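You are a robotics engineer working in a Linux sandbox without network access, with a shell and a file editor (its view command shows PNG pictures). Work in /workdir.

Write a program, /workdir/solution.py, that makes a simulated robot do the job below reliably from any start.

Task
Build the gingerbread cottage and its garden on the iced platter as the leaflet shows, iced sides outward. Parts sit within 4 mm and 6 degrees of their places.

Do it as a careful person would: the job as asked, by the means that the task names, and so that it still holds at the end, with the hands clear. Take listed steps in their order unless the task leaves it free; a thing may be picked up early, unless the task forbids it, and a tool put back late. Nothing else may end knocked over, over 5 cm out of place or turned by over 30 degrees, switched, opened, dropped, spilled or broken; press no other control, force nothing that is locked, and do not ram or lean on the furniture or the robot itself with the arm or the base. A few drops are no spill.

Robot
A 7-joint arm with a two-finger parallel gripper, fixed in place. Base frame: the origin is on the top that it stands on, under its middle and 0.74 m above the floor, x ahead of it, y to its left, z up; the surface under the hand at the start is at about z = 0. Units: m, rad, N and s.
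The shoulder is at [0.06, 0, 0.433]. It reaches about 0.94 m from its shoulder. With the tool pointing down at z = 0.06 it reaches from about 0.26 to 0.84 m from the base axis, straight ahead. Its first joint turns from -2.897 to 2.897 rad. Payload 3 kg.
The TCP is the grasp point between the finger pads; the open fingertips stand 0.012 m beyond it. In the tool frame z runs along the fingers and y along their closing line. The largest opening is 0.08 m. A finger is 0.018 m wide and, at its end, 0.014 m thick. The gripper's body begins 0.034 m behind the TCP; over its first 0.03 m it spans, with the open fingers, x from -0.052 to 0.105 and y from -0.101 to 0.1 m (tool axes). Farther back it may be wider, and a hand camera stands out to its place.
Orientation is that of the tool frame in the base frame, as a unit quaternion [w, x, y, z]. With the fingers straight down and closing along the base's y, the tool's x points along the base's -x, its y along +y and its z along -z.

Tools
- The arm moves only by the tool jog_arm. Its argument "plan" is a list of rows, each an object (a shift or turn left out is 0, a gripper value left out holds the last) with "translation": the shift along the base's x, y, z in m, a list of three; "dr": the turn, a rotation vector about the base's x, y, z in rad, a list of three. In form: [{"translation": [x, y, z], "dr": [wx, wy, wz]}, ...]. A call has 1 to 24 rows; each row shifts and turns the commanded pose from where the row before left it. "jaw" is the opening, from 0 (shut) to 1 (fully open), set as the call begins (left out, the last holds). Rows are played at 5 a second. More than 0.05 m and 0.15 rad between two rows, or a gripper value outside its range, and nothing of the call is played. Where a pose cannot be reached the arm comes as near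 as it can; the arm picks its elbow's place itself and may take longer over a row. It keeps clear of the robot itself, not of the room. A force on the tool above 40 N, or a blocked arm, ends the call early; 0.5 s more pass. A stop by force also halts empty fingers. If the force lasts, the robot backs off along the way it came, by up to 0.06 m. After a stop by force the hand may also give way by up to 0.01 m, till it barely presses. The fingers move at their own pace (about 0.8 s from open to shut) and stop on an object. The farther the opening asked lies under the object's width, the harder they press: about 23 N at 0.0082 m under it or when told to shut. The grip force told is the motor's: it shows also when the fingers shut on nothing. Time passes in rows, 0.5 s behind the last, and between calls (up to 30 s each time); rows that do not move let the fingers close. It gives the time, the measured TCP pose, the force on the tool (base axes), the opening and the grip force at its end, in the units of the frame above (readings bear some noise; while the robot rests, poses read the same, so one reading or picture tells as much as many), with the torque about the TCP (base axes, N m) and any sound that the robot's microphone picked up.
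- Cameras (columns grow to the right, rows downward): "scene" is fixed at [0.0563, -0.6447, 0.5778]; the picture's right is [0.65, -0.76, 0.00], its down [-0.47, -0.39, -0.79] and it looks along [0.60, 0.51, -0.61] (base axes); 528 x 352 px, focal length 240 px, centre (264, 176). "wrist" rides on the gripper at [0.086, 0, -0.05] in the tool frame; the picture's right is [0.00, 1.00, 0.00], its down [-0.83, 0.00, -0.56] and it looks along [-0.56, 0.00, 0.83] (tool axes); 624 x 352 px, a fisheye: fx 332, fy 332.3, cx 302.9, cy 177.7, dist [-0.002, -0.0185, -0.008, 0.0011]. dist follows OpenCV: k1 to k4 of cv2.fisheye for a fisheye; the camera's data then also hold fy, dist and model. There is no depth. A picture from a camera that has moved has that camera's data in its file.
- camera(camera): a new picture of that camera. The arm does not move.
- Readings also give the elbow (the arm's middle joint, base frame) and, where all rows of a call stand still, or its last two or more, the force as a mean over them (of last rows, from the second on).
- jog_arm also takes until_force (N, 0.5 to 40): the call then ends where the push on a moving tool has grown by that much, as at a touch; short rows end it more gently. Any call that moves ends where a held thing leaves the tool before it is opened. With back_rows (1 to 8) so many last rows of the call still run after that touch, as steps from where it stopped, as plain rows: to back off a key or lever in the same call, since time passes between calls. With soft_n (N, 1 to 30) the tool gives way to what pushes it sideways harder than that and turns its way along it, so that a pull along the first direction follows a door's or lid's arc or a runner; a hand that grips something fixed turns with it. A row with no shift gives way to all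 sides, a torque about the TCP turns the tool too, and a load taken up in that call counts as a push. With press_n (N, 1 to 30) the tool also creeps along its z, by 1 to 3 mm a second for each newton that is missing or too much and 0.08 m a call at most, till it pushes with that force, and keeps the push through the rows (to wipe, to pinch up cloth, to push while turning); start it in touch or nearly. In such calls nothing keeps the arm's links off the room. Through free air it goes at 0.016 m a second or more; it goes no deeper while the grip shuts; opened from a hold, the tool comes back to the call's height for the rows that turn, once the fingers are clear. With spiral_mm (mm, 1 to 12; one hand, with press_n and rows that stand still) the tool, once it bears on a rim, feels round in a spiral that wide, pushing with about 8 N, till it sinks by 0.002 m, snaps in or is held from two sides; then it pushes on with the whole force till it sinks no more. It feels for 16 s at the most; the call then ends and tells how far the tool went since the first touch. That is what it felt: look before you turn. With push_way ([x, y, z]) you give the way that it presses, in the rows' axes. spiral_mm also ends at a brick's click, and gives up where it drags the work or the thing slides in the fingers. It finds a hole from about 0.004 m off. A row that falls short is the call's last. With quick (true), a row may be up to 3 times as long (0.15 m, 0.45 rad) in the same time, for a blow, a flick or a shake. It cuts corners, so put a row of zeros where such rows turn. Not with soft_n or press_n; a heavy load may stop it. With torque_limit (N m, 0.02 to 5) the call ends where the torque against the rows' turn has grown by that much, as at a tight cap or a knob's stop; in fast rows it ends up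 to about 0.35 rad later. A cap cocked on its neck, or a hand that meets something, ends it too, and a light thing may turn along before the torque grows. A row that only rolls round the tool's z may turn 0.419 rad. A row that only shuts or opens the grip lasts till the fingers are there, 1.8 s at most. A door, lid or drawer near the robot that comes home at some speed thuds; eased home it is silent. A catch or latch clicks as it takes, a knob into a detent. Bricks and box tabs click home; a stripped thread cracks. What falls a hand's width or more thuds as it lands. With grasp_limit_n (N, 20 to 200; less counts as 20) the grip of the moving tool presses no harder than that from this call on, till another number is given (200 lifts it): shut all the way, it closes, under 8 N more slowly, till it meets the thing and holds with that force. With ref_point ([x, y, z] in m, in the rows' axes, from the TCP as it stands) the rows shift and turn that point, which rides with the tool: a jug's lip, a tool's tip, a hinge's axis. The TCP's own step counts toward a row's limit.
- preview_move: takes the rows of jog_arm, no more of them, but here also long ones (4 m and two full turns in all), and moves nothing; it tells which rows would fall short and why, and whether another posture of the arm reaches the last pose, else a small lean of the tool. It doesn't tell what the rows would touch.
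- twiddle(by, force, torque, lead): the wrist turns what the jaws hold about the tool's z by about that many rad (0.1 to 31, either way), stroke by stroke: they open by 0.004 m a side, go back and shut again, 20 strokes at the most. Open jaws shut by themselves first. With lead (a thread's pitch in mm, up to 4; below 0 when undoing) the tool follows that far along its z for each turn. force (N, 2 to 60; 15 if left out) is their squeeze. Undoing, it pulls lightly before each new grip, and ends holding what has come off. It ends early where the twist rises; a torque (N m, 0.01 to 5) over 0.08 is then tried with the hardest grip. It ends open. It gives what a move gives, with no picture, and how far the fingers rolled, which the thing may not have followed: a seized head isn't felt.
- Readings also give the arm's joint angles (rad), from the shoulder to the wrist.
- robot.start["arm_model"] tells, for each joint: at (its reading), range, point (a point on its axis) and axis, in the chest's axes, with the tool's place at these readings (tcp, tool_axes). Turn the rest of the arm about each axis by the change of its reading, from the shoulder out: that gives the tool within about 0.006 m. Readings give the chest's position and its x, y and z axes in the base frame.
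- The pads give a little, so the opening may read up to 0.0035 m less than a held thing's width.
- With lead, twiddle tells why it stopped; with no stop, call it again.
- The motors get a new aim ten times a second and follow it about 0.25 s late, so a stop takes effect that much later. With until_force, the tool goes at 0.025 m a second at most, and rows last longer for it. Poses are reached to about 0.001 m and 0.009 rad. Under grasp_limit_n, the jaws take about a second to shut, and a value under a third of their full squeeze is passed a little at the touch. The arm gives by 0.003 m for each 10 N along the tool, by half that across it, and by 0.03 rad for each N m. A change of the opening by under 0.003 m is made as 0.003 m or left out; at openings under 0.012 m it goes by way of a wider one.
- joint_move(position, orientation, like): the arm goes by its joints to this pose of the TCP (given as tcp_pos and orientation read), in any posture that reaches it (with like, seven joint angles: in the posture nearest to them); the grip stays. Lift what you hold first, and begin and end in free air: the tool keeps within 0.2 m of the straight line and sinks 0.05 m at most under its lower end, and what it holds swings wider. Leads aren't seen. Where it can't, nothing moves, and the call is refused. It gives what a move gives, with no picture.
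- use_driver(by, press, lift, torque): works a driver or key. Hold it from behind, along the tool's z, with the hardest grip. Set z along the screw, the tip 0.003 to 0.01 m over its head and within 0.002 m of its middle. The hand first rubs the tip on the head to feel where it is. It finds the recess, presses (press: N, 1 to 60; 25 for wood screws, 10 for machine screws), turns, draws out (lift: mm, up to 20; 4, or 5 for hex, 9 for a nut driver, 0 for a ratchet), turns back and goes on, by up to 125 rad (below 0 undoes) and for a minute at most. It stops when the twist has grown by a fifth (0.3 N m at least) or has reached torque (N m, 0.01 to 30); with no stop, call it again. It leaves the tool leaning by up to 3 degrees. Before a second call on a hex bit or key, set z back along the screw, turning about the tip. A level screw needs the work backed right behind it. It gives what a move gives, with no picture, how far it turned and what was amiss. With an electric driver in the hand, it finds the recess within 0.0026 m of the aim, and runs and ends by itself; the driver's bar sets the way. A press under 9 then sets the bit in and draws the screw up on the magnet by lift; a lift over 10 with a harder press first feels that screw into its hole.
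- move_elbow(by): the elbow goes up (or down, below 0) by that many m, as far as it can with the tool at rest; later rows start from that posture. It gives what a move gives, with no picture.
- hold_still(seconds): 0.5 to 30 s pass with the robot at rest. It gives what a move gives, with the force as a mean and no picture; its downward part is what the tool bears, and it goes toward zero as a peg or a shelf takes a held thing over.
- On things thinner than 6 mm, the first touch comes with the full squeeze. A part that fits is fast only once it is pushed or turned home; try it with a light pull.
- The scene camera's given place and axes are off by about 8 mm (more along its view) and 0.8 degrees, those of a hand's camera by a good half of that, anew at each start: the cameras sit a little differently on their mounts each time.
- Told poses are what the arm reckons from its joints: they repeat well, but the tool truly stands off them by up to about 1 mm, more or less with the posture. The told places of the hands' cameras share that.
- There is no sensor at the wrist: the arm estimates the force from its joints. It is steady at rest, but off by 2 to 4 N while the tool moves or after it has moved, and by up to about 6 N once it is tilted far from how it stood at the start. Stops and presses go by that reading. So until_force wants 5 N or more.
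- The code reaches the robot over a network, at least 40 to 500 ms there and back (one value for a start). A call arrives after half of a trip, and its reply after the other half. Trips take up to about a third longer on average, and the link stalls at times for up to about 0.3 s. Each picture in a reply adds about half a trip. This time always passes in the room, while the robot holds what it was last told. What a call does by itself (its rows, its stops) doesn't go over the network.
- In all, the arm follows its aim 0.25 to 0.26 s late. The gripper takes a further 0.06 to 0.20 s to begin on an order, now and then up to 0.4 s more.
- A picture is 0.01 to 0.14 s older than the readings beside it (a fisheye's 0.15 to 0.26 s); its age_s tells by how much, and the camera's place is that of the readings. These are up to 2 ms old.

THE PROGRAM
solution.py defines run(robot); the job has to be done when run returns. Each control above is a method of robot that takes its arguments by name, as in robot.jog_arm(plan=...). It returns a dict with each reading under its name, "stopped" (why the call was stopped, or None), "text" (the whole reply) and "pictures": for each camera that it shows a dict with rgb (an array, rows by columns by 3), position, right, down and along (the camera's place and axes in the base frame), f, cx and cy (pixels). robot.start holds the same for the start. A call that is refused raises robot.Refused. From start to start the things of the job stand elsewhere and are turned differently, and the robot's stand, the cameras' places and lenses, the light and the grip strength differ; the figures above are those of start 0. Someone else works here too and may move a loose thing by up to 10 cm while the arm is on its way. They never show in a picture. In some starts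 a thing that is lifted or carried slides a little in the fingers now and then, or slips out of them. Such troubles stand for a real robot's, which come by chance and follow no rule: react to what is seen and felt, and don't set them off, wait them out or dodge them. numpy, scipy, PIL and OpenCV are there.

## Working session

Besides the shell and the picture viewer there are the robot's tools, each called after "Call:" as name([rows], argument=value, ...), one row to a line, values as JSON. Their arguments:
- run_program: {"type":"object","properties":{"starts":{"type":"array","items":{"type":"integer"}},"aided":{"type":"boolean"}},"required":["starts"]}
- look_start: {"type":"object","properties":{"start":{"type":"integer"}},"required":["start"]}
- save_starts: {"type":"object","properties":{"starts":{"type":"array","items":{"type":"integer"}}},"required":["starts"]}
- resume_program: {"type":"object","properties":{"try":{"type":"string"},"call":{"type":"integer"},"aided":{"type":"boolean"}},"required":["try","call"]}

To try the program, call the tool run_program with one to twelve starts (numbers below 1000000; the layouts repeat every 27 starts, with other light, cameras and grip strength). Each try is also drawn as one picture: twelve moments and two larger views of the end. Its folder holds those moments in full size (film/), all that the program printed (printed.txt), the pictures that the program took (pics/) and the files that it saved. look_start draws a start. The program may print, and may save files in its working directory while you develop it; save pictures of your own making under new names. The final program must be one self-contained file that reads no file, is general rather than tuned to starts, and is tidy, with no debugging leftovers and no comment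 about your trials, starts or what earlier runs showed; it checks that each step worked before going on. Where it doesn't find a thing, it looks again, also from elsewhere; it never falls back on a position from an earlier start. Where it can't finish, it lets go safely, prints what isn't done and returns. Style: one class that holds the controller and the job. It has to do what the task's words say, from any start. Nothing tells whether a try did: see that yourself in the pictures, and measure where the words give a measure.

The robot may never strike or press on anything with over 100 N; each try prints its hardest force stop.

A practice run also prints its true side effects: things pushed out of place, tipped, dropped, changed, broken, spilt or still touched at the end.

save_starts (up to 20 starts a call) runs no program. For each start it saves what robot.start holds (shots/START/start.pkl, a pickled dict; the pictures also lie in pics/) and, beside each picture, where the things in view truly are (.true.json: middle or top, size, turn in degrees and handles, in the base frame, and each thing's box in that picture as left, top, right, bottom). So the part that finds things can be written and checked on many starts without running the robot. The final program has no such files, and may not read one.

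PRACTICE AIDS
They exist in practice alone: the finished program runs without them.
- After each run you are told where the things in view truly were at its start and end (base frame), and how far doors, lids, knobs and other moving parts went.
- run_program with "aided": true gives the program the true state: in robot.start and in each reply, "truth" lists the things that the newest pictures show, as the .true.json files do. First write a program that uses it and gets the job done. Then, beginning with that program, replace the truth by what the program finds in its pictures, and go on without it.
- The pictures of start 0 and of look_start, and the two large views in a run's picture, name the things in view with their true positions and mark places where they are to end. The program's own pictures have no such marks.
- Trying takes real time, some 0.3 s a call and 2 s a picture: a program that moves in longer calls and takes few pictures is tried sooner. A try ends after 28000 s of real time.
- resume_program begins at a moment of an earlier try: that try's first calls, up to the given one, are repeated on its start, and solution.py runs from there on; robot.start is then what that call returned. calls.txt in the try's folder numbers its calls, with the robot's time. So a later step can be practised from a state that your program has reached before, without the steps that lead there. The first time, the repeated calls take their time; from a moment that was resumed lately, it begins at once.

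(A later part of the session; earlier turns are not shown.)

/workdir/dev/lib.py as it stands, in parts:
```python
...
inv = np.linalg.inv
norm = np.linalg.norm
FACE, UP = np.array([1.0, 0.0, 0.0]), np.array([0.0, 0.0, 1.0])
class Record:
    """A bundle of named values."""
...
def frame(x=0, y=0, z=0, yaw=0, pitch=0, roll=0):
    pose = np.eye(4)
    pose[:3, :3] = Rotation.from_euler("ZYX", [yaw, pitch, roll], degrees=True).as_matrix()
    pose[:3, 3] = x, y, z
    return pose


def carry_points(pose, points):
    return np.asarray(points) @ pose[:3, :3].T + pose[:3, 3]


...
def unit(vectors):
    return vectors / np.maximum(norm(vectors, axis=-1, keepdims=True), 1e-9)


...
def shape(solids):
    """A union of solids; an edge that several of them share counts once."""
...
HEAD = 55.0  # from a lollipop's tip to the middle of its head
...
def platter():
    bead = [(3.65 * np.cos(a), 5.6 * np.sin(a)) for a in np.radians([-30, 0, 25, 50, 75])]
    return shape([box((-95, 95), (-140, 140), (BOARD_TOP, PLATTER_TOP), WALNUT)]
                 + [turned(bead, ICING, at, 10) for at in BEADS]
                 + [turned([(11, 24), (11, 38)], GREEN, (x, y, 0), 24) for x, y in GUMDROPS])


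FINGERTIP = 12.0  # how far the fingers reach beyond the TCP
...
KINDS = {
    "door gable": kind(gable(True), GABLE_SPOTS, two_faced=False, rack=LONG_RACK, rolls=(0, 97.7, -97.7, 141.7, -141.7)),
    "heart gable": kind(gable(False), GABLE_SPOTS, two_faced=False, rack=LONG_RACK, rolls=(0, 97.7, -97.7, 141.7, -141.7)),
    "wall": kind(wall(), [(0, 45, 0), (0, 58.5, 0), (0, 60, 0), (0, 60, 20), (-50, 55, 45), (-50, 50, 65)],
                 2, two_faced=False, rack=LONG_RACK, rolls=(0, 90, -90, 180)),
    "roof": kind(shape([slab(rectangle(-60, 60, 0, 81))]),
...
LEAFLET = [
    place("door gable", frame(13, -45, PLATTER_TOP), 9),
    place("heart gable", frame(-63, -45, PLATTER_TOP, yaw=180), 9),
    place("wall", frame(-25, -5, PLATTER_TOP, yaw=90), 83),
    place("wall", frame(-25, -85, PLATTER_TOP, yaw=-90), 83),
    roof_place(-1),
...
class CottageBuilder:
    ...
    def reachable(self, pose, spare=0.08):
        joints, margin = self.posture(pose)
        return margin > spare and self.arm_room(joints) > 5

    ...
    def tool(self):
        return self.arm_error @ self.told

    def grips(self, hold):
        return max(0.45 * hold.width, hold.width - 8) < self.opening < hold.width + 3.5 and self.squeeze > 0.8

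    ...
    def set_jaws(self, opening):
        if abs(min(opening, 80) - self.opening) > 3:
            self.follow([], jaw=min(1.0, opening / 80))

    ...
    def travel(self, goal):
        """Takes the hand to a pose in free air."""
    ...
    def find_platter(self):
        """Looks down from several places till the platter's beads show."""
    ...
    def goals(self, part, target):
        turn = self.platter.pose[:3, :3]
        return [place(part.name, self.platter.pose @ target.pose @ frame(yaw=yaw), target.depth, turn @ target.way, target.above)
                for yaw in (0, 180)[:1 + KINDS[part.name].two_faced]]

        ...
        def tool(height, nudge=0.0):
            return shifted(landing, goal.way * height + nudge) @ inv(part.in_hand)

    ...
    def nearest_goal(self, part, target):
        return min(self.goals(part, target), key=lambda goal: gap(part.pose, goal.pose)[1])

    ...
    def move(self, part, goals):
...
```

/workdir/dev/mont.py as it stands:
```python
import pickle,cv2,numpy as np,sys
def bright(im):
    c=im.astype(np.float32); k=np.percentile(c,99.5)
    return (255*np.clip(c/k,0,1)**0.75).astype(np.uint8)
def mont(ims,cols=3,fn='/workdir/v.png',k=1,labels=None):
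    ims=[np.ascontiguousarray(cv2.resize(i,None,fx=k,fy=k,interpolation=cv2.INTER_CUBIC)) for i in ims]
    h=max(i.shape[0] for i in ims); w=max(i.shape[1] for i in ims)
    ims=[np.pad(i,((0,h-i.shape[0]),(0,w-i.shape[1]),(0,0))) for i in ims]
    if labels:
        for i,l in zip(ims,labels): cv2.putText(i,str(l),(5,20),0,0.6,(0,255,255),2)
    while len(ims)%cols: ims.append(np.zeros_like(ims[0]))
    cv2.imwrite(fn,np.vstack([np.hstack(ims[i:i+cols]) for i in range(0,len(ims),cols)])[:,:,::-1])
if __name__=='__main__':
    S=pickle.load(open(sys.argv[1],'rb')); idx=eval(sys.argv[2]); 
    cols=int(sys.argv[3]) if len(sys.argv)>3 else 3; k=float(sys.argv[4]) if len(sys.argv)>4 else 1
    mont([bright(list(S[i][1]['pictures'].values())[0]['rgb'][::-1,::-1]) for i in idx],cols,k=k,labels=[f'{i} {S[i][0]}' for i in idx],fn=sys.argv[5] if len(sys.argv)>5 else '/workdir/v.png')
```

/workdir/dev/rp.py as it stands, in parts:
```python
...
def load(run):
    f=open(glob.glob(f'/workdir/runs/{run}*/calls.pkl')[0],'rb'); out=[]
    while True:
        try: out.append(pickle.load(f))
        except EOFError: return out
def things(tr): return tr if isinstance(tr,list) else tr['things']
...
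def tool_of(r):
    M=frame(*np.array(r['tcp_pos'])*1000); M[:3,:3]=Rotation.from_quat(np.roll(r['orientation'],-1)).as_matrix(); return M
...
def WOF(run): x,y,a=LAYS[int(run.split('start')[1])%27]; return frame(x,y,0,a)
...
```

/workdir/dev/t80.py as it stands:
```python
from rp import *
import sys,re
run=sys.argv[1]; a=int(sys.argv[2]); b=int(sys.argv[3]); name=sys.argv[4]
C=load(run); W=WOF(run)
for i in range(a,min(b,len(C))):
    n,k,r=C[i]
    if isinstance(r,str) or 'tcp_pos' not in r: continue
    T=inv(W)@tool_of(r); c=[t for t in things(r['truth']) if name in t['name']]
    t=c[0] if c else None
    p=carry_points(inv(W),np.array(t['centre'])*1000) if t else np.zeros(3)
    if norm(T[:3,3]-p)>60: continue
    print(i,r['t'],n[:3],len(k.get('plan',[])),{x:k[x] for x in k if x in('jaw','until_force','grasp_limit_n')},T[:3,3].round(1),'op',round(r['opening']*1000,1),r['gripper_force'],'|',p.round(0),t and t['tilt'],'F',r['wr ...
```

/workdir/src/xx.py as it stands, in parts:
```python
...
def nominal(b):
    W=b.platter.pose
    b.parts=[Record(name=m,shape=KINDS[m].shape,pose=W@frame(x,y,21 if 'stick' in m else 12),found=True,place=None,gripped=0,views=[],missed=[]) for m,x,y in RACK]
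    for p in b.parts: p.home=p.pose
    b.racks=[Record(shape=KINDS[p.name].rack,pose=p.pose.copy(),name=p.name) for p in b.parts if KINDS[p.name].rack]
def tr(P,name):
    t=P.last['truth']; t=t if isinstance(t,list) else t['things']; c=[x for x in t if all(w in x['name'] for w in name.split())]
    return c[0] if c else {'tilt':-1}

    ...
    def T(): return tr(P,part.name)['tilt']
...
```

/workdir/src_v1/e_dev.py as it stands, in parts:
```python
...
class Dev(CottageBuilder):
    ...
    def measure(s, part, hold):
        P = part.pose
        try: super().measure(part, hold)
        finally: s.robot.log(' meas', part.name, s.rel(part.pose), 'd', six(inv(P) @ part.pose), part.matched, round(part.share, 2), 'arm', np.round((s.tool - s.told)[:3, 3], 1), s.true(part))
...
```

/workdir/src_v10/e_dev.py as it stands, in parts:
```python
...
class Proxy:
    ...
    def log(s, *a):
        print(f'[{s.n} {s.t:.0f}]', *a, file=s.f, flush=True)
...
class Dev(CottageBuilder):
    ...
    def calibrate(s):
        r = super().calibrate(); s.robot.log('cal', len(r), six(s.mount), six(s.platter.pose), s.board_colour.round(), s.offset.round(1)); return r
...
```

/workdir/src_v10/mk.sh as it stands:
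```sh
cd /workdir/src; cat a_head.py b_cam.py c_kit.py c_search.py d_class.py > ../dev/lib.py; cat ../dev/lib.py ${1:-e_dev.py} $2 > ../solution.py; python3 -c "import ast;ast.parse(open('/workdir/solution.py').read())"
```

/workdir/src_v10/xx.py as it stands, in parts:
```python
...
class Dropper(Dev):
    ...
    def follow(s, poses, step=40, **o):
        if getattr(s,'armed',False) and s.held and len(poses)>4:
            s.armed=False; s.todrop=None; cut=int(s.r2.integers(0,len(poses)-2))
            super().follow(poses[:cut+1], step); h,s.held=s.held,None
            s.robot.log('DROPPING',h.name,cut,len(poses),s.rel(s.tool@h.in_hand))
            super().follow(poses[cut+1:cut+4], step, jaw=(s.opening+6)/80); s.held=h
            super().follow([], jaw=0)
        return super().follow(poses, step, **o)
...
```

```bash
cd /workdir/dev; export OMP_NUM_THREADS=1; cat rp.py; cat > t82.py <<'E'
from rp import *
import sys
for d in sorted(glob.glob('/workdir/runs/0[34]*')):
    run=d.split('/')[-1]
    try: C=load(run); W=WOF(run)
    except Exception as e: continue
    for name in ('yellow','pink'):
        seq=[]
        for i,(n,k,r) in enumerate(C):
            if isinstance(r,str) or 'truth' not in r or 'tcp_pos' not in r: continue
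            c=[t for t in things(r['truth']) if name in t['name']]
            if not c: continue
            t=c[0]; p=carry_points(inv(W),np.array(t['centre'])*1000); T=tool_of(r)
            free=norm(T[:3,3]-np.array(t['centre'])*1000)>55
            if free and p[2]>52 and p[2]<60 and abs(p[1])<140:
                if seq and seq[-1][0]==t['tilt']: seq[-1][2]=r['t']
                else: seq.append([t['tilt'],r['t'],r['t']])
        if seq: print(run,name,' '.join(f"{a}({c-b:.0f}s)" for a,b,c in seq)[:230])
E
timeout 550 python3 t82.py
```

```text
import sys,pickle,time,glob
exec(open('/workdir/dev/lib.py').read())
def six(M): return np.round(np.r_[M[:3, 3], np.degrees(Rotation.from_matrix(M[:3, :3]).as_rotvec())], 1)
from mont import mont,bright
np.set_printoptions(precision=2,suppress=True,linewidth=200)
def load(run):
    f=open(glob.glob(f'/workdir/runs/{run}*/calls.pkl')[0],'rb'); out=[]
    while True:
        try: out.append(pickle.load(f))
        except EOFError: return out
def things(tr): return tr if isinstance(tr,list) else tr['things']
def rebuild(C,upto=None):
    """builder with calibration from the first calls; returns builder and {call index: view}"""
    class R:
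        start=C[0][2]; Refused=Exception
    if 'wrist' not in R.start['pictures']:
        i=[c[0] for c in C].index('camera'); R.start=dict(C[i-1][2],pictures=C[i][2]['pictures'],arm_model=R.start['arm_model'])
    b=CottageBuilder(R); cams=[i for i,c in enumerate(C) if c[0]=='camera']; st={'k':0}
    def prev(i):
        while C[i][0]=='camera' or isinstance(C[i][2],str): i-=1
        return C[i][2]
    def cam(camera):
        return C[st['i']][2]
    R.camera=staticmethod(cam); look0=b.look
    def at(i):
        st['i']=i; b.note(prev(i)); return look0()
    def look():
        st['k']+=1; return at(cams[st['k']-1])
    b.look=look; b.travel=lambda *a,**k:None; b.follow=lambda *a,**k:True; b.set_jaws=lambda *a:None
    b.find_platter(); b.cal=b.calibrate(); b.at=at; b.cams=cams; b.st=st
    return b
def overlay(v,bodies,scen=[],k=3,crop=None,reach=3,pad=12):
    im=cv2.resize(bright(v.rgb),None,fx=k,fy=k,interpolation=cv2.INTER_CUBIC); allp=[]
    for b in bodies:
        s=match_outline(v,b,scen+bodies+[hand_in(v)],reach); allp.append(s.all)
        for p in s.all: cv2.circle(im,tuple(np.round((p+.5)*k-.5).astype(int)),1,(0,0,255),-1)
        for p,o in zip(project(v,s.points),s.offset): cv2.circle(im,tuple(np.round((p+.5)*k-.5).astype(int)),1,(0,255,255) if abs(o)<0.7 else (255,0,255) if o>0 else (255,255,0),-1)
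    if crop is None:
        a=np.concatenate(allp); crop=np.r_[np.maximum(a.min(0)-pad,0),a.max(0)+pad].astype(int) if len(a) else (0,0,50,50)
    return im[crop[1]*k:crop[3]*k,crop[0]*k:crop[2]*k][::-1,::-1]
def pack(ims,width=1900,fn='/workdir/v.png'):
    rows=[[]]
    for i in ims:
        if sum(j.shape[1]+4 for j in rows[-1])+i.shape[1]>width and rows[-1]: rows.append([])
        rows[-1].append(i)
    out=[]
    for r in rows:
        h=max(i.shape[0] for i in r); o=np.hstack([np.pad(i,((0,h-i.shape[0]+4),(0,4),(0,0))) for i in r])[:,:width]; out.append(np.pad(o,((0,0),(0,width-o.shape[1]),(0,0))))
    cv2.imwrite(fn,np.vstack(out)[:,:,::-1])
def pics(C,idx,cols=3,k=1): mont([bright(C[i][2]['pictures']['wrist']['rgb'][::-1,::-1]) for i in idx],cols,k=k,labels=idx)
def tool_of(r):
    M=frame(*np.array(r['tcp_pos'])*1000); M[:3,:3]=Rotation.from_quat(np.roll(r['orientation'],-1)).as_matrix(); return M
def track(C,name,a,b):
    last=None
    for i in range(a,min(b,len(C))):
        n,k,r=C[i]
        if isinstance(r,str) or 'tcp_pos' not in r: continue
        T=tool_of(r); c=[t for t in things(r['truth']) if name in t['name']]
        if not c: continue
        t=min(c,key=lambda t:norm(np.array(t['centre'])*1000-T[:3,3])); p=np.array(t['centre'])*1000
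        print(i,r['t'],np.round(T[:3,3],1),'op',round(r['opening']*1000,1),'in tool',np.round(carry_points(inv(T),p),1),t['yaw'],t['tilt'],'F',r['wrist_force'],'S' if r['stopped'] else '')
LAYS={0:(520,235,0),1:(420,335,0),2:(520,185,0),4:(498.5,-95.5,-45),9:(470,285,0),22:(470,235,0)}
for a,bs in{0:(10,14,17,18,24,25),1:(7,),2:(3,8,11,13,15,16,19,20,21,26),4:(5,6,12),22:(23,)}.items():
    for b in bs: LAYS[b]=LAYS[a]
def WOF(run): x,y,a=LAYS[int(run.split('start')[1])%27]; return frame(x,y,0,a)
RACK=[('door gable',-5,-285),('heart gable',-85,-285),('wall',0,250),('wall',80,250),('roof',80,-285),('roof',160,-285),('candy stick',165,0),('forked tree',-85,210),('arched tree',-85,315),('fence',160,210),('fence',160,315),('yellow lollipop',0,360),('pink lollipop',80,360)]
def nominal(b,n):
    W=b.platter.pose
    b.parts=[Record(name=m,shape=KINDS[m].shape,pose=W@frame(x,y,21 if 'stick' in m else 12),found=True,place=None,gripped=0,views=[],missed=[]) for m,x,y in RACK]
    b.racks=[Record(shape=KINDS[p.name].rack,pose=p.pose.copy(),name=p.name) for p in b.parts if KINDS[p.name].rack]
    for p,tg in zip(b.parts[:n],LEAFLET): p.pose=W@tg.pose; p.place=tg
    for p,(m,x,y) in zip(b.parts,RACK): p.home=W@frame(x,y,21 if 'stick' in m else 12)
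030_start109 yellow 14(32s) 16(67s) 17(311s) 10(66s) 11(27s) 17(40s) 13(102s)
030_start115 yellow 12(192s) 0(145s)
030_start115 pink 0(86s)
030_start117 yellow 14(103s) 15(70s) 12(28s) 14(24s) 15(150s) 12(41s) 0(443s) 12(95s) 15(63s)
030_start117 pink 12(213s) 0(295s)
030_start120 yellow 0(170s)
030_start120 pink 0(111s)
030_start122 yellow 12(33s) 13(156s) 12(72s) 13(26s) 12(83s) 13(121s) 0(167s)
030_start122 pink 0(97s)
030_start130 yellow 10(65s) 11(24s) 12(240s) 0(664s)
030_start130 pink 10(61s) 11(22s) 10(22s) 11(86s) 10(22s) 11(123s) 10(156s) 11(22s)
031_start108 yellow 10(200s) 11(36s) 10(485s)
031_start109 yellow 10(36s) 11(34s) 13(49s) 11(101s) 12(175s) 11(39s) 12(223s)
031_start112 yellow 10(526s) 0(37s) 10(144s)
031_start117 yellow 10(30s) 11(88s) 12(31s) 11(32s) 12(32s) 10(31s) 11(33s) 10(33s) 11(149s) 10(32s) 11(32s) 2(19s)
031_start122 yellow 10(121s) 11(39s) 12(36s) 11(401s)
031_start130 yellow 10(95s) 11(34s) 1(36s) 12(34s) 11(530s)
033_start108 yellow 11(15s) 0(14s) 11(14s) 10(14s) 0(14s) 11(14s) 10(62s) 11(14s) 0(55s) 11(12s) 3(14s) 10(14s) 0(14s) 10(15s) 2(14s) 10(146s) 11(14s) 1(14s) 0(14s) 10(60s) 0(204s) 10(14s) 0(5s)
033_start112 yellow 0(21s) 10(12s) 4(12s)
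033_start115 yellow 0(12s) 2(12s) 0(83s) 11(51s) 0(12s) 11(248s) 10(13s) 11(13s) 1(12s) 0(48s) 1(12s) 0(13s) 12(13s) 2(13s) 11(13s) 0(13s) 12(26s) 16(14s) 11(13s) 12(13s) 11(47s) 15(26s) 11(66s) 12(45s)
033_start122 yellow 0(14s) 11(15s) 13(15s) 0(53s) 1(15s) 11(16s) 0(14s) 11(15s) 10(14s) 0(52s) 11(58s) 2(14s) 12(15s) 11(61s) 12(15s) 0(15s) 11(15s) 12(15s) 1(15s) 0(53s) 11(15s) 10(14s) 0(15s) 2(14s) 11(15s) 0(15s) 11(14s) 12(15s) 10(14s) 2(5s)
033_start130 yellow 10(24s) 0(13s) 12(14s) 0(51s) 3(13s)
034_start108 yellow 10(93s) 2(199s) 10(53s) 2(199s) 10(14s) 2(199s) 10(14s) 5(199s) 10(123s)
034_start112 yellow 10(21s) 3(195s) 10(77s) 3(228s) 10(278s) 1(11s) 0(12s) 2(11s) 10(72s)
034_start115 yellow 4(12s) 3(196s) 11(13s) 2(206s) 4(197s) 0(13s) 11(13s) 10(14s) 12(14s) 14(14s) 10(13s) 4(13s) 11(61s) 6(22s) 11(13s) 10(5s)
034_start117 yellow 10(89s) 13(13s) 14(12s) 3(230s) 11(11s) 3(196s) 2(196s) 12(13s) 11(47s) 0(12s) 11(12s) 10(13s) 11(12s) 12(5s)
035_start108 yellow 10(14s) 11(98s) 4(14s) 5(14s) 10(14s) 11(56s) 10(56s) 4(14s) 12(14s) 11(14s) 5(14s) 2(14s) 10(46s)
035_start112 yellow 10(22s) 9(12s) 10(12s) 9(11s) 10(12s) 9(12s) 5(11s) 10(152s) 9(12s) 5(12s) 10(48s) 9(12s) 10(47s) 9(5s)
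035_start115 yellow 12(60s) 13(13s) 10(13s) 14(13s) 10(14s) 14(89s) 10(13s) 15(13s) 10(13s) 1(13s) 15(14s) 14(101s) 10(13s) 15(16s)
035_start130 yellow 12(23s) 4(13s) 13(14s) 14(13s) 11(13s) 14(133s) 10(92s) 14(54s) 3(14s) 16(14s) 10(14s) 15(46s)
036_start0 yellow 1(10s) 9(12s) 10(68s) 2(10s) 10(193s) 9(12s) 10(11s) 9(12s) 10(128s) 11(12s) 9(12s) 10(39s) 11(11s) 10(38s) 11(7s)
036_start2 yellow 1(10s) 10(11s) 14(11s) 13(14s) 10(12s) 14(11s) 2(12s) 10(11s) 13(11s) 10(12s) 14(11s) 2(12s) 13(12s) 10(13s) 13(11s) 10(12s) 13(11s) 11(12s) 10(12s) 14(12s) 10(12s) 13(12s) 10(12s) 13(11s) 10(12s) 13(38s) 10(13s) 13(12s) 10(12s) 1
036_start9 yellow 0(19s) 13(10s) 10(10s) 14(10s) 11(6s)
037_start200 yellow 0(287s) 18(451s) 20(45s) 12(125s)
037_start200 pink 11(43s) 20(130s) 21(665s)
037_start201 yellow 0(367s)
037_start201 pink 10(39s) 11(42s) 10(39s) 3(93s)
037_start204 yellow 0(185s)
037_start204 pink 0(107s)
037_start205 yellow 1(36s) 0(112s)
037_start205 pink 0(89s)
037_start206 yellow 10(52s) 0(291s)
037_start206 pink 11(51s) 1(112s)
041_start238 yellow 15(295s)
042_start300 yellow 1(35s) 0(0s) 1(10s) 0(139s)
042_start300 pink 10(31s) 3(82s)
042_start302 yellow 14(37s) 0(361s)
042_start302 pink 16(40s) 11(40s) 12(39s) 2(84s)
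042_start304 yellow 0(259s)
042_start304 pink 10(44s) 0(105s)
042_start306 yellow 0(220s)
042_start306 pink 11(42s) 0(82s)
042_start308 yellow 11(101s) 0(143s)
042_start308 pink 0(84s)
042_start310 yellow 2(40s) 11(125s) 0(91s)
042_start310 pink 0(222s)
042_start311 yellow 0(330s)
042_start311 pink 16(43s) 12(42s) 1(101s)
042_start319 yellow 11(38s) 0(228s)
042_start319 pink 15(41s) 0(82s)
042_start321 yellow 1(61s) 0(122s)
042_start321 pink 0(122s)
047_start308 yellow 0(10s) 10(46s) 12(48s) 0(7s) 12(8s) 0(16s) 11(7s) 13(53s) 1(7s) 12(8s) 0(16s) 10(8s) 13(56s) 14(7s) 13(7s) 14(7s) 2(8s) 11(5s)
047_start319 yellow 14(10s) 2(29s) 10(7s) 15(7s) 16(47s) 15(48s) 16(28s) 15(28s) 16(27s) 15(7s) 16(7s) 15(27s) 16(28s) 15(7s) 16(7s) 15(4s)
```

```bash
cd /workdir; cat > src/x15.py <<'E'

def run(robot):
    np.set_printoptions(suppress=True, linewidth=200); P = Proxy(robot); b = Dev(P)
    b.find_platter(); b.calibrate(); nominal(b); rng=np.random.default_rng(int(abs(b.mount[0,3])*1e4)); t0=time.time()
    fails=0; k=11; W=b.platter.pose; part=b.parts[k]; G=W@LEAFLET[11].pose
    def T(): return tr(P,part.name)['tilt']
    def Cn(): return carry_points(inv(G),np.array(tr(P,part.name)['centre'])*1000-(b.offset*0)).round(0)
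    def Y():
        t=tr(P,part.name); return round((t['yaw']-np.degrees(np.arctan2(W[1,0],W[0,0]))+45)%90-45)
    b.move(part,b.goals(part,LEAFLET[11])); o0=P.last['opening']
    goal=b.nearest_goal(part,LEAFLET[11])
    R=next(R for R in (G@h.pose for h in KINDS[part.name].grips[:2]) if b.reachable(R,.2))
    hold=Record(pose=inv(goal.pose)@R)
    def at(xyz,turn=0):
        M=frame(yaw=turn)@R; M[:3,3]=carry_points(G,xyz)+FINGERTIP*UP; return M
    def head(): return carry_points(inv(G)@part.pose,HEAD*UP)
    def myyaw():
        M=inv(G)@part.pose; return (np.degrees(np.arctan2(M[1,0]-M[0,1],M[0,0]+M[1,1]) if M[0,0]>0 else np.arctan2(-M[1,0]+M[0,1],-M[0,0]-M[1,1]))+90)%180-90
    def stroke(to,press,lift,turn=0):
        M=inv(G)@part.pose; top=carry_points(M,part.shape.corners)[:,2].max()
        start=np.r_[carry_points(M,68*UP)[:2],top]; r=[]
        b.set_jaws(0); b.travel(at(start+20*UP,turn)); b.follow([at(start+2*UP,turn)],4)
        b.follow([at(start-press*UP,turn)],1); r.append(T())
        end=np.r_[to,68-press]
        b.follow([at((start-press*UP+end)/2+.25*(68-top)*UP,turn),at(end)],2); r.append((T(),Cn(),Y())); e=carry_points(inv(G),b.tool[:3,3])-end-FINGERTIP*UP
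        b.follow([at(end+(press+1.5)*UP)],lift); r.append(T())
        b.follow([at(end+24*UP)],6); r.append(T())
        return r,e.round(1)
    b.measure(part,hold); part.views=[]
    while time.time()-t0<900 and fails<3 and P.n<800:
        try:
            h=head()[:2]; y0=Y(); ym=myyaw()
            if abs(y0)>35 or T()>25: break
            if T()<7:
                a=np.radians(rng.choice([0,90,180,270])+rng.normal(0,25)); stroke(12*np.array([np.cos(a),np.sin(a)]),1.2,1); H=None
            else:
                H=float(rng.choice([2.5,4,5.5])); press=float(rng.choice([1.2,2])); lift=float(rng.choice([.4,1]))
                res=stroke(-unit(h)*H,press,lift,ym)
            b.measure(part,hold); part.views=[]
            if H is not None: P.log('TRIAL',H,press,lift,*res,'| from',h.round(1),y0,round(ym),'to',head()[:2].round(1),Y(),'OK' if T()<6 else '')
        except (Stuck,Dropped) as e:
            P.log('TROUBLE',repr(e)); fails+=1
            if b.held or not part.found: break
E
cat src/x0.py src/x15.py > src/xx.py; sh src/mk.sh e_dev.py xx.py
```

```text
(no output)
```

Call:
run_program(starts=[308,319], aided=true)

```text
start 308: the program ran to its end; ended at 750 s after 368 calls; force stops 0; side effects: none; picture: runs/048_start308/film.png
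truly, at the start (base frame, m): gingerbread door gable middle [0.515, -0.1, 0.071], turned 90.0 degrees; gingerbread heart gable middle [0.435, -0.1, 0.071], turned 90.0 degrees; gingerbread wall middle [0.52, 0.435, 0.045], turned 90.0 degrees; gingerbread wall middle [0.6, 0.435, 0.045], turned 90.0 degrees; gingerbread roof middle [0.6, -0.1, 0.053], turned 90.0 degrees; gingerbread roof middle [0.68, -0.1, 0.053], turned 90.0 degrees; striped candy stick middle [0.685, 0.185, 0.027], turned 179.0 degrees; forked gingerbread tree middle [0.435, 0.395, 0.056], turned 90.0 degrees; arched gingerbread tree middle [0.435, 0.5, 0.056], turned 90.0 degrees; gingerbread fence middle [0.68, 0.395, 0.031], turned 90.0 degrees; gingerbread fence middle [0.68, 0.5, 0.031], turned 90.0 degrees; yellow flower lollipop middle [0.52, 0.545, 0.046], turned 90.0 degrees; pink flower lollipop middle [0.6, 0.545, 0.046], turned 90.0 degrees; iced platter middle [0.52, 0.185, 0.025], turned 90.0 degrees; green pastry board middle [0.56, 0.185, 0.014], turned 90.0 degrees; gingerbread cottage leaflet middle [0.244, 0.232, 0.133], turned 92.0 degrees
truly, at the end (base frame, m): gingerbread door gable middle [0.515, -0.1, 0.071], turned 90.0 degrees; gingerbread heart gable middle [0.435, -0.1, 0.071], turned 90.0 degrees; gingerbread wall middle [0.52, 0.435, 0.045], turned 90.0 degrees; gingerbread wall middle [0.6, 0.435, 0.045], turned 90.0 degrees; gingerbread roof middle [0.6, -0.1, 0.053], turned 90.0 degrees; gingerbread roof middle [0.68, -0.1, 0.053], turned 90.0 degrees; striped candy stick middle [0.685, 0.185, 0.027], turned 0.0 degrees; forked gingerbread tree middle [0.435, 0.395, 0.056], turned 90.0 degrees; arched gingerbread tree middle [0.435, 0.5, 0.056], turned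 90.0 degrees; gingerbread fence middle [0.68, 0.395, 0.031], turned 90.0 degrees; yellow flower lollipop middle [0.585, 0.258, 0.058], turned 88.0 degrees; iced platter middle [0.52, 0.185, 0.025], turned 90.0 degrees; green pastry board middle [0.56, 0.185, 0.014], turned 90.0 degrees; gingerbread cottage leaflet middle [0.244, 0.232, 0.133], turned 92.0 degrees

start 319: the program ran to its end; ended at 810 s after 400 calls; force stops 0; side effects: none; picture: runs/048_start319/film.png
truly, at the start (base frame, m): gingerbread door gable middle [0.465, -0.05, 0.071], turned 90.0 degrees; gingerbread heart gable middle [0.385, -0.05, 0.071], turned 90.0 degrees; gingerbread wall middle [0.47, 0.485, 0.045], turned 90.0 degrees; gingerbread wall middle [0.55, 0.485, 0.045], turned 90.0 degrees; gingerbread roof middle [0.55, -0.05, 0.053], turned 90.0 degrees; gingerbread roof middle [0.63, -0.05, 0.053], turned 90.0 degrees; striped candy stick middle [0.635, 0.235, 0.027], turned 179.0 degrees; forked gingerbread tree middle [0.385, 0.445, 0.056], turned 90.0 degrees; arched gingerbread tree middle [0.385, 0.55, 0.056], turned 90.0 degrees; gingerbread fence middle [0.63, 0.445, 0.031], turned 90.0 degrees; gingerbread fence middle [0.63, 0.55, 0.031], turned 90.0 degrees; yellow flower lollipop middle [0.47, 0.595, 0.046], turned 90.0 degrees; pink flower lollipop middle [0.55, 0.595, 0.046], turned 90.0 degrees; iced platter middle [0.47, 0.235, 0.025], turned 90.0 degrees; green pastry board middle [0.51, 0.235, 0.014], turned 90.0 degrees; gingerbread cottage leaflet middle [0.222, 0.248, 0.133], turned 91.0 degrees
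truly, at the end (base frame, m): gingerbread door gable middle [0.465, -0.05, 0.071], turned 90.0 degrees; gingerbread heart gable middle [0.385, -0.05, 0.071], turned 90.0 degrees; gingerbread wall middle [0.47, 0.485, 0.045], turned 90.0 degrees; gingerbread wall middle [0.55, 0.485, 0.045], turned 90.0 degrees; gingerbread roof middle [0.55, -0.05, 0.053], turned 90.0 degrees; gingerbread roof middle [0.63, -0.05, 0.053], turned 90.0 degrees; striped candy stick middle [0.635, 0.235, 0.027], turned 180.0 degrees; forked gingerbread tree middle [0.385, 0.445, 0.056], turned 90.0 degrees; gingerbread fence middle [0.63, 0.445, 0.031], turned 90.0 degrees; yellow flower lollipop middle [0.537, 0.309, 0.057], turned 82.0 degrees; iced platter middle [0.47, 0.235, 0.025], turned 90.0 degrees; green pastry board middle [0.51, 0.235, 0.014], turned 90.0 degrees; gingerbread cottage leaflet middle [0.222, 0.248, 0.133], turned 91.0 degrees
```

```bash
cd /workdir; for d in runs/048*; do echo $d; grep -h "TRIAL\|TROUBLE" $d/log.txt | sed 's/array//' | cut -c1-200; done
```

```text
runs/048_start308
[61 119] TRIAL 5.5 2.0 0.4 [11, (6, ([ 3., -2., 32.]), 0), 10, 12] [-0.2 -1.1  0.2] | from [-6.9  5.8] 0 0 to [ 8.9 -5.2] -1 
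[73 147] TRIAL 5.5 1.2 0.4 [12, (3, ([-1.,  1., 33.]), -1), 12, 12] [-0.4 -0.1  0.6] | from [ 8.9 -5.2] -1 2 to [-9.1  4.9] -2 
[85 177] TRIAL 5.5 2.0 1.0 [12, (5, ([ 4., -1., 32.]), -1), 9, 12] [0.  0.3 0.7] | from [-9.1  4.9] -2 -1 to [ 9.4 -4.9] -3 
[97 205] TRIAL 5.5 2.0 1.0 [13, (4, ([-2.,  1., 32.]), -2), 13, 13] [ 0.  -1.1 -0.7] | from [ 9.4 -4.9] -3 0 to [-10.8   1.1] -4 
[107 222] TRIAL 4.0 2.0 1.0 [13, (4, ([ 4.,  0., 32.]), -3), 11, 13] [0.8 0.3 1. ] | from [-10.8   1.1] -4 -3 to [10.5  1.1] -4 
[117 240] TRIAL 4.0 1.2 0.4 [13, (0, ([-0.,  0., 34.]), -3), 13, 13] [-0.5  0.2  0.4] | from [10.5  1.1] -4 -3 to [10.6  0.8] -3 
[127 257] TRIAL 2.5 2.0 0.4 [14, (2, ([ 1.,  0., 31.]), -2), 2, 13] [ 0.3  0.4 -0.1] | from [10.6  0.8] -3 -2 to [ 9. -4.] -5 
[137 275] TRIAL 5.5 1.2 0.4 [13, (4, ([-2.,  1., 32.]), -4), 12, 12] [-0.2 -0.5  0.1] | from [ 9. -4.] -5 -2 to [-9.1 -3.5] -4 
[147 292] TRIAL 5.5 2.0 1.0 [12, (4, ([ 4.,  1., 32.]), -4), 4, 12] [0.5 0.1 0.2] | from [-9.1 -3.5] -4 -6 to [9.9 3.5] -4 
[157 309] TRIAL 5.5 2.0 1.0 [13, (5, ([-2., -1., 31.]), -3), 13, 13] [ 0.2 -0.1 -0.6] | from [9.9 3.5] -4 -4 to [-11.    0.4] -4 
[167 327] TRIAL 5.5 1.2 0.4 [13, (4, ([ 4.,  0., 33.]), -4), 4, 4] [ 0.2 -0.6  0.5] | from [-11.    0.4] -4 -4 to [ 4.9 -0.6] -4 OK
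[189 374] TRIAL 4.0 2.0 1.0 [13, (2, ([ 3.,  0., 32.]), -7), 2, 13] [-0.7  0.1  0.1] | from [-11.2   0.6] -7 -8 to [10.4 -2.4] -8 
[201 401] TRIAL 2.5 2.0 1.0 [14, (1, ([-0.,  1., 31.]), -8), 2, 13] [ 0.6  0.3 -0.7] | from [10.4 -2.4] -8 -7 to [-10.    3.6] -10 
[213 431] TRIAL 5.5 1.2 1.0 [13, (3, ([ 1., -1., 33.]), -4), 13, 13] [-0.3 -0.1  0.3] | from [-10.    3.6] -10 -9 to [-10.4   1.8] -5 
[229 480] TRIAL 5.5 1.2 0.4 [13, (3, ([ 2., -1., 33.]), -1), 13, 13] [-0.1 -0.4  0. ] | from [-10.4   1.8] -5 -7 to [-10.1  -1.6] 2 
[241 505] TRIAL 4.0 1.2 0.4 [13, (6, ([-1.,  1., 33.]), 3), 13, 13] [ 0.4 -0.4  0.7] | from [-10.1  -1.6] 2 1 to [-10.1  -1.1] 3 
[251 522] TRIAL 4.0 2.0 1.0 [13, (3, ([ 3.,  0., 32.]), 3), 13, 13] [0.1 0.1 0.4] | from [-10.1  -1.1] 3 0 to [10.5  2.1] 4 
[261 541] TRIAL 4.0 2.0 0.4 [13, (3, ([-1.,  0., 32.]), 3), 3, 13] [-0.  -0.1 -0.1] | from [10.5  2.1] 4 5 to [-10.8  -0.8] 4 
[271 558] TRIAL 4.0 1.2 0.4 [13, (2, ([ 3.,  1., 33.]), 4), 13, 13] [-0.3 -0.1  0.4] | from [-10.8  -0.8] 4 3 to [10.3  2.5] 5 
[281 576] TRIAL 5.5 1.2 0.4 [13, (2, ([ 1., -1., 33.]), 1), 12, 12] [-0.4  0.4  0.3] | from [10.3  2.5] 5 5 to [ 8.8 -4.1] 1 
[291 594] TRIAL 5.5 2.0 0.4 [13, (4, ([-1.,  1., 31.]), 0), 4, 13] [ 0.2 -0.  -0.8] | from [ 8.8 -4.1] 1 3 to [-11.    0.2] 0 
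[301 612] TRIAL 5.5 2.0 1.0 [13, (5, ([ 4.,  0., 32.]), 0), 6, 13] [-0.4  0.7  0.3] | from [-11.    0.2] 0 0 to [11.   0.1] -1 
[311 630] TRIAL 2.5 2.0 0.4 [14, (3, ([-1.,  0., 32.]), 0), 12, 12] [-1.   0.1 -0.6] | from [11.   0.1] -1 0 to [-9.5  3.7] -1 
[323 658] TRIAL 2.5 2.0 1.0 [12, (2, ([ 3., -1., 32.]), -1), 10, 10] [ 0.3 -0.3  0.3] | from [-9.5  3.7] -1 0 to [ 4.3 -6.9] -1 
[335 687] TRIAL 4.0 1.2 0.4 [10, (1, ([ 1.,  1., 33.]), -1), 13, 13] [0.6 0.2 0.8] | from [ 4.3 -6.9] -1 0 to [-10.9   0.4] -1 
[345 704] TRIAL 4.0 2.0 1.0 [13, (2, ([ 3.,  0., 32.]), -1), 4, 13] [-0.8 -0.1  0.2] | from [-10.9   0.4] -1 -2 to [10.7 -1.2] -2 
[355 721] TRIAL 4.0 1.2 1.0 [13, (1, ([-0.,  0., 32.]), -2), 3, 10] [ 0.1  0.  -0.8] | from [10.7 -1.2] -2 0 to [-1.8  8.4] -2 
[368 750] TRIAL 2.5 1.2 1.0 [10, (2, ([ 2., -1., 33.]), -1), 12, 12] [0.  0.3 0.7] | from [-1.8  8.4] -2 -2 to [ 9.8 -3.6] -2 
runs/048_start319
[63 112] TRIAL 5.5 2.0 1.0 [15, (4, ([-3., -2., 32.]), 0), 14, 15] [-0.4  0.2 -0.7] | from [11.4  5.1] -1 -2 to [-12.7   0.1] 2 
[75 141] TRIAL 4.0 1.2 1.0 [15, (16, ([-7., -1., 33.]), 4), 16, 16] [-0.1 -0.3 -0.1] | from [-12.7   0.1] 2 3 to [-12.6   0.8] 4 
[89 179] TRIAL 2.5 1.2 0.4 [15, (16, ([-7., -1., 33.]), 5), 16, 16] [ 1.2  0.6 -0.5] | from [-12.6   0.8] 4 0 to [-13.3  -0.7] 5 
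[101 206] TRIAL 2.5 2.0 0.4 [15, (2, ([ 2., -1., 33.]), 4), 16, 16] [ 0.2 -0.3  0.3] | from [-13.3  -0.7] 5 3 to [12.8  0.7] 4 
[111 223] TRIAL 2.5 1.2 0.4 [16, (3, ([ 1., -1., 33.]), -1), 16, 16] [-0.6  0.1  0.3] | from [12.8  0.7] 4 5 to [12.5  0.7] -2 
[121 240] TRIAL 4.0 1.2 1.0 [16, (2, ([-1., -2., 33.]), -6), 0, 0] [ 0.6 -0.2  0. ] | from [12.5  0.7] -2 3 to [-1.2  1. ] -6 OK
[141 272] TRIAL 4.0 2.0 0.4 [15, (1, ([ 1., -1., 33.]), -3), 0, 1] [-0.  -0.1  0.3] | from [-12.3  -1.1] -4 -2 to [ 0.4 -0.2] -3 OK
[163 318] TRIAL 4.0 2.0 1.0 [15, (3, ([ 3., -1., 33.]), -5), 15, 15] [ 0.8 -0.3  0.5] | from [-12.1   3.2] -5 -6 to [12.5 -1.7] -5 
[175 344] TRIAL 4.0 1.2 0.4 [15, (16, ([ 7., -1., 33.]), -6), 16, 16] [-0.6 -0.8 -0.5] | from [12.5 -1.7] -5 -2 to [12.5  0.5] -6 
[185 362] TRIAL 2.5 2.0 0.4 [16, (2, ([-1., -2., 32.]), -3), 15, 15] [-1.  -1.  -0.1] | from [12.5  0.5] -6 -2 to [12.1  1.6] -4 
[195 379] TRIAL 5.5 2.0 1.0 [16, (4, ([-3., -2., 32.]), -4), 16, 16] [ 0.2  0.7 -0.2] | from [12.1  1.6] -4 -1 to [-12.8   0.4] -4 
[207 409] TRIAL 5.5 2.0 1.0 [15, (5, ([ 3., -1., 33.]), -3), 15, 15] [ 0.1 -0.6  0.3] | from [-12.8   0.4] -4 -5 to [11.5 -4.2] -11 
[219 436] TRIAL 2.5 2.0 0.4 [15, (9, ([ 4., -2., 33.]), -7), 15, 15] [ 0.2 -0.3  0.1] | from [11.5 -4.2] -11 -8 to [12.1  1.3] -7 
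[229 453] TRIAL 2.5 1.2 0.4 [15, (15, ([ 7., -2., 33.]), -5), 15, 15] [-0.4  0.4 -0.5] | from [12.1  1.3] -7 -5 to [12.1 -1.4] -5 
[239 469] TRIAL 4.0 1.2 1.0 [15, (15, ([ 7., -2., 33.]), -5), 15, 15] [-0.6  0.3 -0.5] | from [12.1 -1.4] -5 -2 to [11.9 -0.9] -5 
[249 487] TRIAL 2.5 2.0 0.4 [16, (1, ([-1., -1., 32.]), -6), 11, 11] [-0.2 -0.4  0. ] | from [11.9 -0.9] -5 -1 to [ 4.6 -5.8] -7 
[259 503] TRIAL 5.5 1.2 0.4 [11, (15, ([ 7., -3., 33.]), -12), 15, 15] [ 0.1  0.5 -0.3] | from [ 4.6 -5.8] -7 -2 to [12.4 -3.1] -12 
[269 521] TRIAL 4.0 1.2 0.4 [16, (16, ([ 7., -3., 33.]), -14), 16, 16] [-0.1 -0.1 -0.6] | from [12.4 -3.1] -12 -13 to [12.7 -3.7] -14 
[286 565] TRIAL 4.0 1.2 1.0 [16, (16, ([ 7., -1., 33.]), -6), 16, 16] [-0.6  0.6 -1.2] | from [12.7 -3.7] -14 -19 to [12.4 -1.1] -6 
[296 582] TRIAL 4.0 2.0 1.0 [16, (2, ([-1.,  0., 32.]), 6), 2, 15] [-0.1 -0.1 -0.9] | from [12.4 -1.1] -6 -11 to [11.4  3.2] 6 
[306 599] TRIAL 2.5 1.2 0.4 [15, (15, ([ 7., -1., 33.]), 7), 15, 15] [-0.3 -0.2 -0.6] | from [11.4  3.2] 6 2 to [12.3  1.6] 7 
[316 617] TRIAL 2.5 2.0 1.0 [16, (2, ([ 0., -2., 33.]), -2), 15, 15] [-0.4  0.8  0.8] | from [12.3  1.6] 7 10 to [13.  -2.8] -6 
[326 634] TRIAL 2.5 1.2 0.4 [15, (5, ([ 1.,  0., 33.]), -6), 15, 15] [-0.1 -0.1  0.4] | from [13.  -2.8] -6 -1 to [11.3 -2.6] -5 
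[336 650] TRIAL 2.5 1.2 1.0 [15, (5, ([ 2., -1., 33.]), -7), 15, 15] [-0.4  0.6  0.3] | from [11.3 -2.6] -5 -1 to [12.7 -1.5] -6 
[346 666] TRIAL 2.5 2.0 1.0 [16, (2, ([-2., -1., 32.]), -7), 3, 16] [-0.1 -0.9 -0.6] | from [12.7 -1.5] -6 -2 to [-12.4   0.7] -6 
[358 696] TRIAL 2.5 1.2 1.0 [16, (16, ([-7., -1., 33.]), -4), 16, 16] [-0.6 -0.1 -0.1] | from [-12.4   0.7] -6 -8 to [-12.6   1.3] -4 
[372 733] TRIAL 2.5 1.2 0.4 [16, (16, ([-7., -1., 33.]), -4), 16, 16] [-0.5  0.7  0.2] | from [-12.6   1.3] -4 -8 to [-12.7   0.4] -4 
[386 772] TRIAL 4.0 1.2 0.4 [15, (5, ([-2., -1., 33.]), -3), 15, 15] [-0.2 -0.3  0.2] | from [-12.7   0.4] -4 -2 to [-13.5   2.1] -4 
[400 810] TRIAL 4.0 2.0 1.0 [15, (6, ([ 3., -3., 32.]), -5), 16, 16] [ 0.2 -0.3 -0. ] | from [-13.5   2.1] -4 1 to [12.5 -0.8] -8 
```

```bash
cd /workdir/dev; export OMP_NUM_THREADS=1; python3 t80.py 048_start308 120 170 yellow;  python3 t80.py 048_start308 182 200 yellow
```

```text
120 246.1 jog 5 {} [ 73.6  76.6 102.5] op 0.0 35.1 | [66. 76. 57.] 14 F [-0.8, -1.4, 6.7] 
121 248.8 jog 11 {} [ 57.4  75.2 101.2] op 0.0 34.5 | [60. 75. 55.] 2 F [-0.1, 1.2, 5.0] 
122 251.4 jog 10 {} [ 56.8  74.5 103. ] op 0.0 34.5 | [60. 75. 57.] 2 F [0.3, 1.0, 1.6] 
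129 262.1 jog 6 {} [ 71.9  69.8 104.8] op 0.0 34.6 | [65. 72. 58.] 13 F [-0.7, 1.7, 1.6] 
130 263.7 jog 5 {} [ 72.3  70.3 102. ] op 0.0 34.8 | [65. 73. 57.] 13 F [-0.2, 0.7, 5.5] 
131 266.5 jog 11 {} [ 54.6  77.  102.4] op 0.0 34.8 | [57. 76. 56.] 4 F [0.9, -1.3, 2.8] 
132 268.7 jog 8 {} [ 54.9  77.1 104.5] op 0.0 34.8 | [55. 73. 58.] 12 F [0.2, -2.2, 0.4] 
139 279.8 jog 6 {} [ 48.8  70.3 103.8] op 0.0 35.0 | [55. 73. 58.] 12 F [-0.4, 0.7, 1.1] 
140 281.4 jog 5 {} [ 49.2  70.7 101.1] op 0.0 35.0 | [55. 73. 56.] 12 F [-0.5, -0.3, 4.3] 
141 284.4 jog 12 {} [ 65.6  76.7 101.5] op 0.0 34.6 | [63. 76. 56.] 4 F [-0.8, -0.5, 5.3] 
142 286.0 jog 5 {} [ 64.4  76.4 103.8] op 0.0 34.5 | [63. 76. 57.] 4 F [0.5, -0.4, 2.1] 
149 296.9 jog 6 {} [ 72.4  79.7 104.3] op 0.0 34.5 | [65. 77. 58.] 12 F [0.0, -0.9, 1.1] 
150 298.5 jog 5 {} [ 73.4  80.5 102.5] op 0.0 34.8 | [66. 78. 57.] 13 F [-2.3, -1.5, 6.8] 
151 301.4 jog 12 {} [ 54.9  73.4 101.1] op 0.0 35.1 | [57. 74. 55.] 5 F [-0.2, -0.8, 3.7] 
152 303.0 jog 5 {} [ 54.3  73.4 103. ] op 0.0 34.8 | [54. 75. 57.] 13 F [-0.9, -0.2, 0.1] 
159 314.1 jog 6 {} [ 46.6  75.3 104.1] op 0.0 34.6 | [54. 75. 57.] 13 F [0.0, 0.4, 0.8] 
160 315.7 jog 5 {} [ 46.5  75.5 101.4] op 0.0 34.8 | [54. 75. 56.] 13 F [-1.3, -0.4, 2.9] 
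161 318.5 jog 11 {} [ 65.6  74.5 102.6] op 0.0 34.4 | [63. 75. 57.] 4 F [-0.8, 0.3, 3.0] 
162 320.6 jog 8 {} [ 65.7  74.3 105.1] op 0.0 34.9 | [63. 75. 58.] 4 F [-0.3, -0.3, 1.1] 
169 331.4 jog 6 {} [ 65.7  75.8 105.6] op 0.0 34.6 | [63. 75. 58.] 4 F [-1.1, 0.9, 2.4] 
182 354.6 jog 5 {} [ 62.9  74.8 104. ] op 0.0 34.6 | [62. 75. 58.] 2 F [-2.1, -0.9, 0.4] 
193 388.1 jog 6 {} [ 72.9  72.7 104.5] op 0.0 35.0 | [66. 74. 57.] 13 F [-0.7, 0.3, 1.2] 
194 389.9 jog 6 {} [ 73.8  72.4 102.4] op 0.0 34.7 | [66. 74. 57.] 14 F [-0.7, 0.3, 6.0] 
195 393.1 jog 13 {} [ 57.9  76.3 101. ] op 0.0 35.0 | [59. 76. 55.] 1 F [0.1, -0.7, 6.0] 
196 394.7 jog 5 {} [ 57.   76.3 103.4] op 0.0 34.8 | [58. 76. 57.] 2 F [-0.5, -1.3, 2.3] 
```

```bash
cd /workdir; cat src/x13.py; cat src/x10.py | head -60
```

```text
def run(robot):
    np.set_printoptions(suppress=True, linewidth=200); P = Proxy(robot); b = Dev(P)
    b.find_platter(); b.calibrate(); nominal(b); rng=np.random.default_rng(int(abs(b.mount[0,3])*1e4))
    part=b.parts[12]; tool=part.pose@grip((0,0,57),-UP,(0,1,0),26).pose
    if not b.reachable(tool): tool=tool@frame(yaw=180)
    b.set_jaws(44); b.travel(tool@frame(z=-45)); b.follow([tool],5,until_force=10); out=[]
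    for n in range(4):
        b.follow([],jaw=0,grasp_limit_n=20); out.append(f"{b.opening:.1f}/{b.squeeze:.0f}"); b.follow([],jaw=44/80)
    P.log('RIM',*out); b.follow([tool@frame(z=-45)],8)
    part=b.parts[11]; here=place(part.name,part.pose,0); hold=next(h for h in KINDS[part.name].grips if b.can_hold(part,h,here)); tool=part.pose@hold.pose
    b.set_jaws(20); b.travel(tool@frame(z=-45)); b.follow([tool],5,until_force=10)
    for by,lead in ((-.1,-1),(.1,-1),(-.5,-1)):
        try:
            r=P.twiddle(by=by,force=5,lead=lead); b.note(r)
            P.log('TW',by,lead,r['text'][:420].replace('\n',' '),'|',b.opening,b.squeeze,six(inv(tool)@b.tool),b.true(part))
            b.follow([]); P.log(b.opening,b.squeeze)
        except P.Refused: pass
        if b.squeeze>2: break
    if b.squeeze>2:
        b.follow([shifted(b.tool,25*UP)],3); P.log('UP',b.opening,b.squeeze,b.true(part)); b.follow([tool],3)
    b.follow([],jaw=20/80); b.follow([tool@frame(z=-45)],8)

def run(robot):
    np.set_printoptions(suppress=True, linewidth=200); P = Proxy(robot); b = Dev(P)
    b.find_platter(); b.calibrate(); nominal(b); rng=np.random.default_rng(int(abs(b.mount[0,3])*1e4)); t0=time.time()
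    for k in ('yellow lollipop','pink lollipop'): KINDS[k].grips=KINDS[k].grips[:2]
    fails=0; k=11; W=b.platter.pose; part=b.parts[k]; G=W@LEAFLET[11].pose
    def T():
        t=tr(P,part.name); return t['tilt']
    def Y():
        t=tr(P,part.name); return round((t['yaw']-np.degrees(np.arctan2(W[1,0],W[0,0]))+45)%90-45)
    def insert():
        goals=[place(part.name,G@frame(yaw=y),14) for y in (0,180)]
        hold,goal=b.plan(part,goals); b.measure(part,hold); b.pick(part,hold); o0=b.opening
        tool=lambda h: shifted(goal.pose,UP*h)@inv(part.in_hand)
        b.travel(tool(25)); b.register([b.look()]); b.follow([tool(17)],5); b.follow([tool(2)],2,until_force=10)
        b.follow([tool(-1.5)],1); b.held=None; b.follow([],jaw=(o0+2.8)/80); b.follow([])
        b.follow([],jaw=26/80); part.pose=b.tool@part.in_hand; b.follow([b.tool@frame(z=-35)],8)
        b.measure(part,hold); P.log('INSERT',T(),Y()); part.views=[]
        return hold,goal.pose@hold.pose
    def push(start,end,R,step):
        """head goes from start to end (xy in G frame)"""
        d=unit(end-start); Rl=inv(G)@R; k=int(abs(d[1])>abs(d[0])); n=np.eye(2)[k]*np.sign(d[k])
        if k: b.set_jaws(0.5); off=-n*22+[7,0]
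        else: b.set_jaws(34); off=n*(b.opening/2-3.3)
        def at(xy,z=0):
            M=Rl.copy(); M[:3,3]=np.r_[xy+off,HEAD+5+z]; return G@M
        b.travel(at(start-5*d,32)); b.follow([at(start-5*d)],8); b.follow([at(start-1.5*d)],2)
        r=[T()]
        if step<1:
            b.follow([at(end-4*d)],1); r.append(T())
        b.follow([at(end)],step); r.append(T()); e=(inv(G)@b.tool)[:2,3]-off-end
        b.follow([at(end-3*d)],.5); r.append(T()); b.follow([at(end-6*d),at(end-6*d,32)],5); r.append(T())
        return 'xy'[k],round(e@d,1),r
    def head(): return carry_points(inv(G)@part.pose,HEAD*UP)[:2]
    hold,R=insert()
    while time.time()-t0<1200 and fails<4 and P.n<1250:
        try:
            h=head(); y0=Y()
            if abs(y0)>10 or T()>25:
                hold,R=insert(); continue
            if T()<7:
                a=np.radians(rng.choice([0,90,90,180,270,270])+rng.normal(0,12)); push(h,8*np.array([np.cos(a),np.sin(a)]),R,2); H=None
            else:
                H=float(rng.choice([2,2.8,3.6,4.4])); res=push(h,-unit(h)*H,R,.4)
            b.set_jaws(20); b.measure(part,hold); part.views=[]
            if H: P.log('TRIAL',H,*res,'| from',h.round(1),y0,'to',head().round(1),Y(),'OK' if T()<6 else '')
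        except (Stuck,Dropped) as e:
            P.log('TROUBLE',repr(e)); fails+=1
            if b.held or not part.found: break
```

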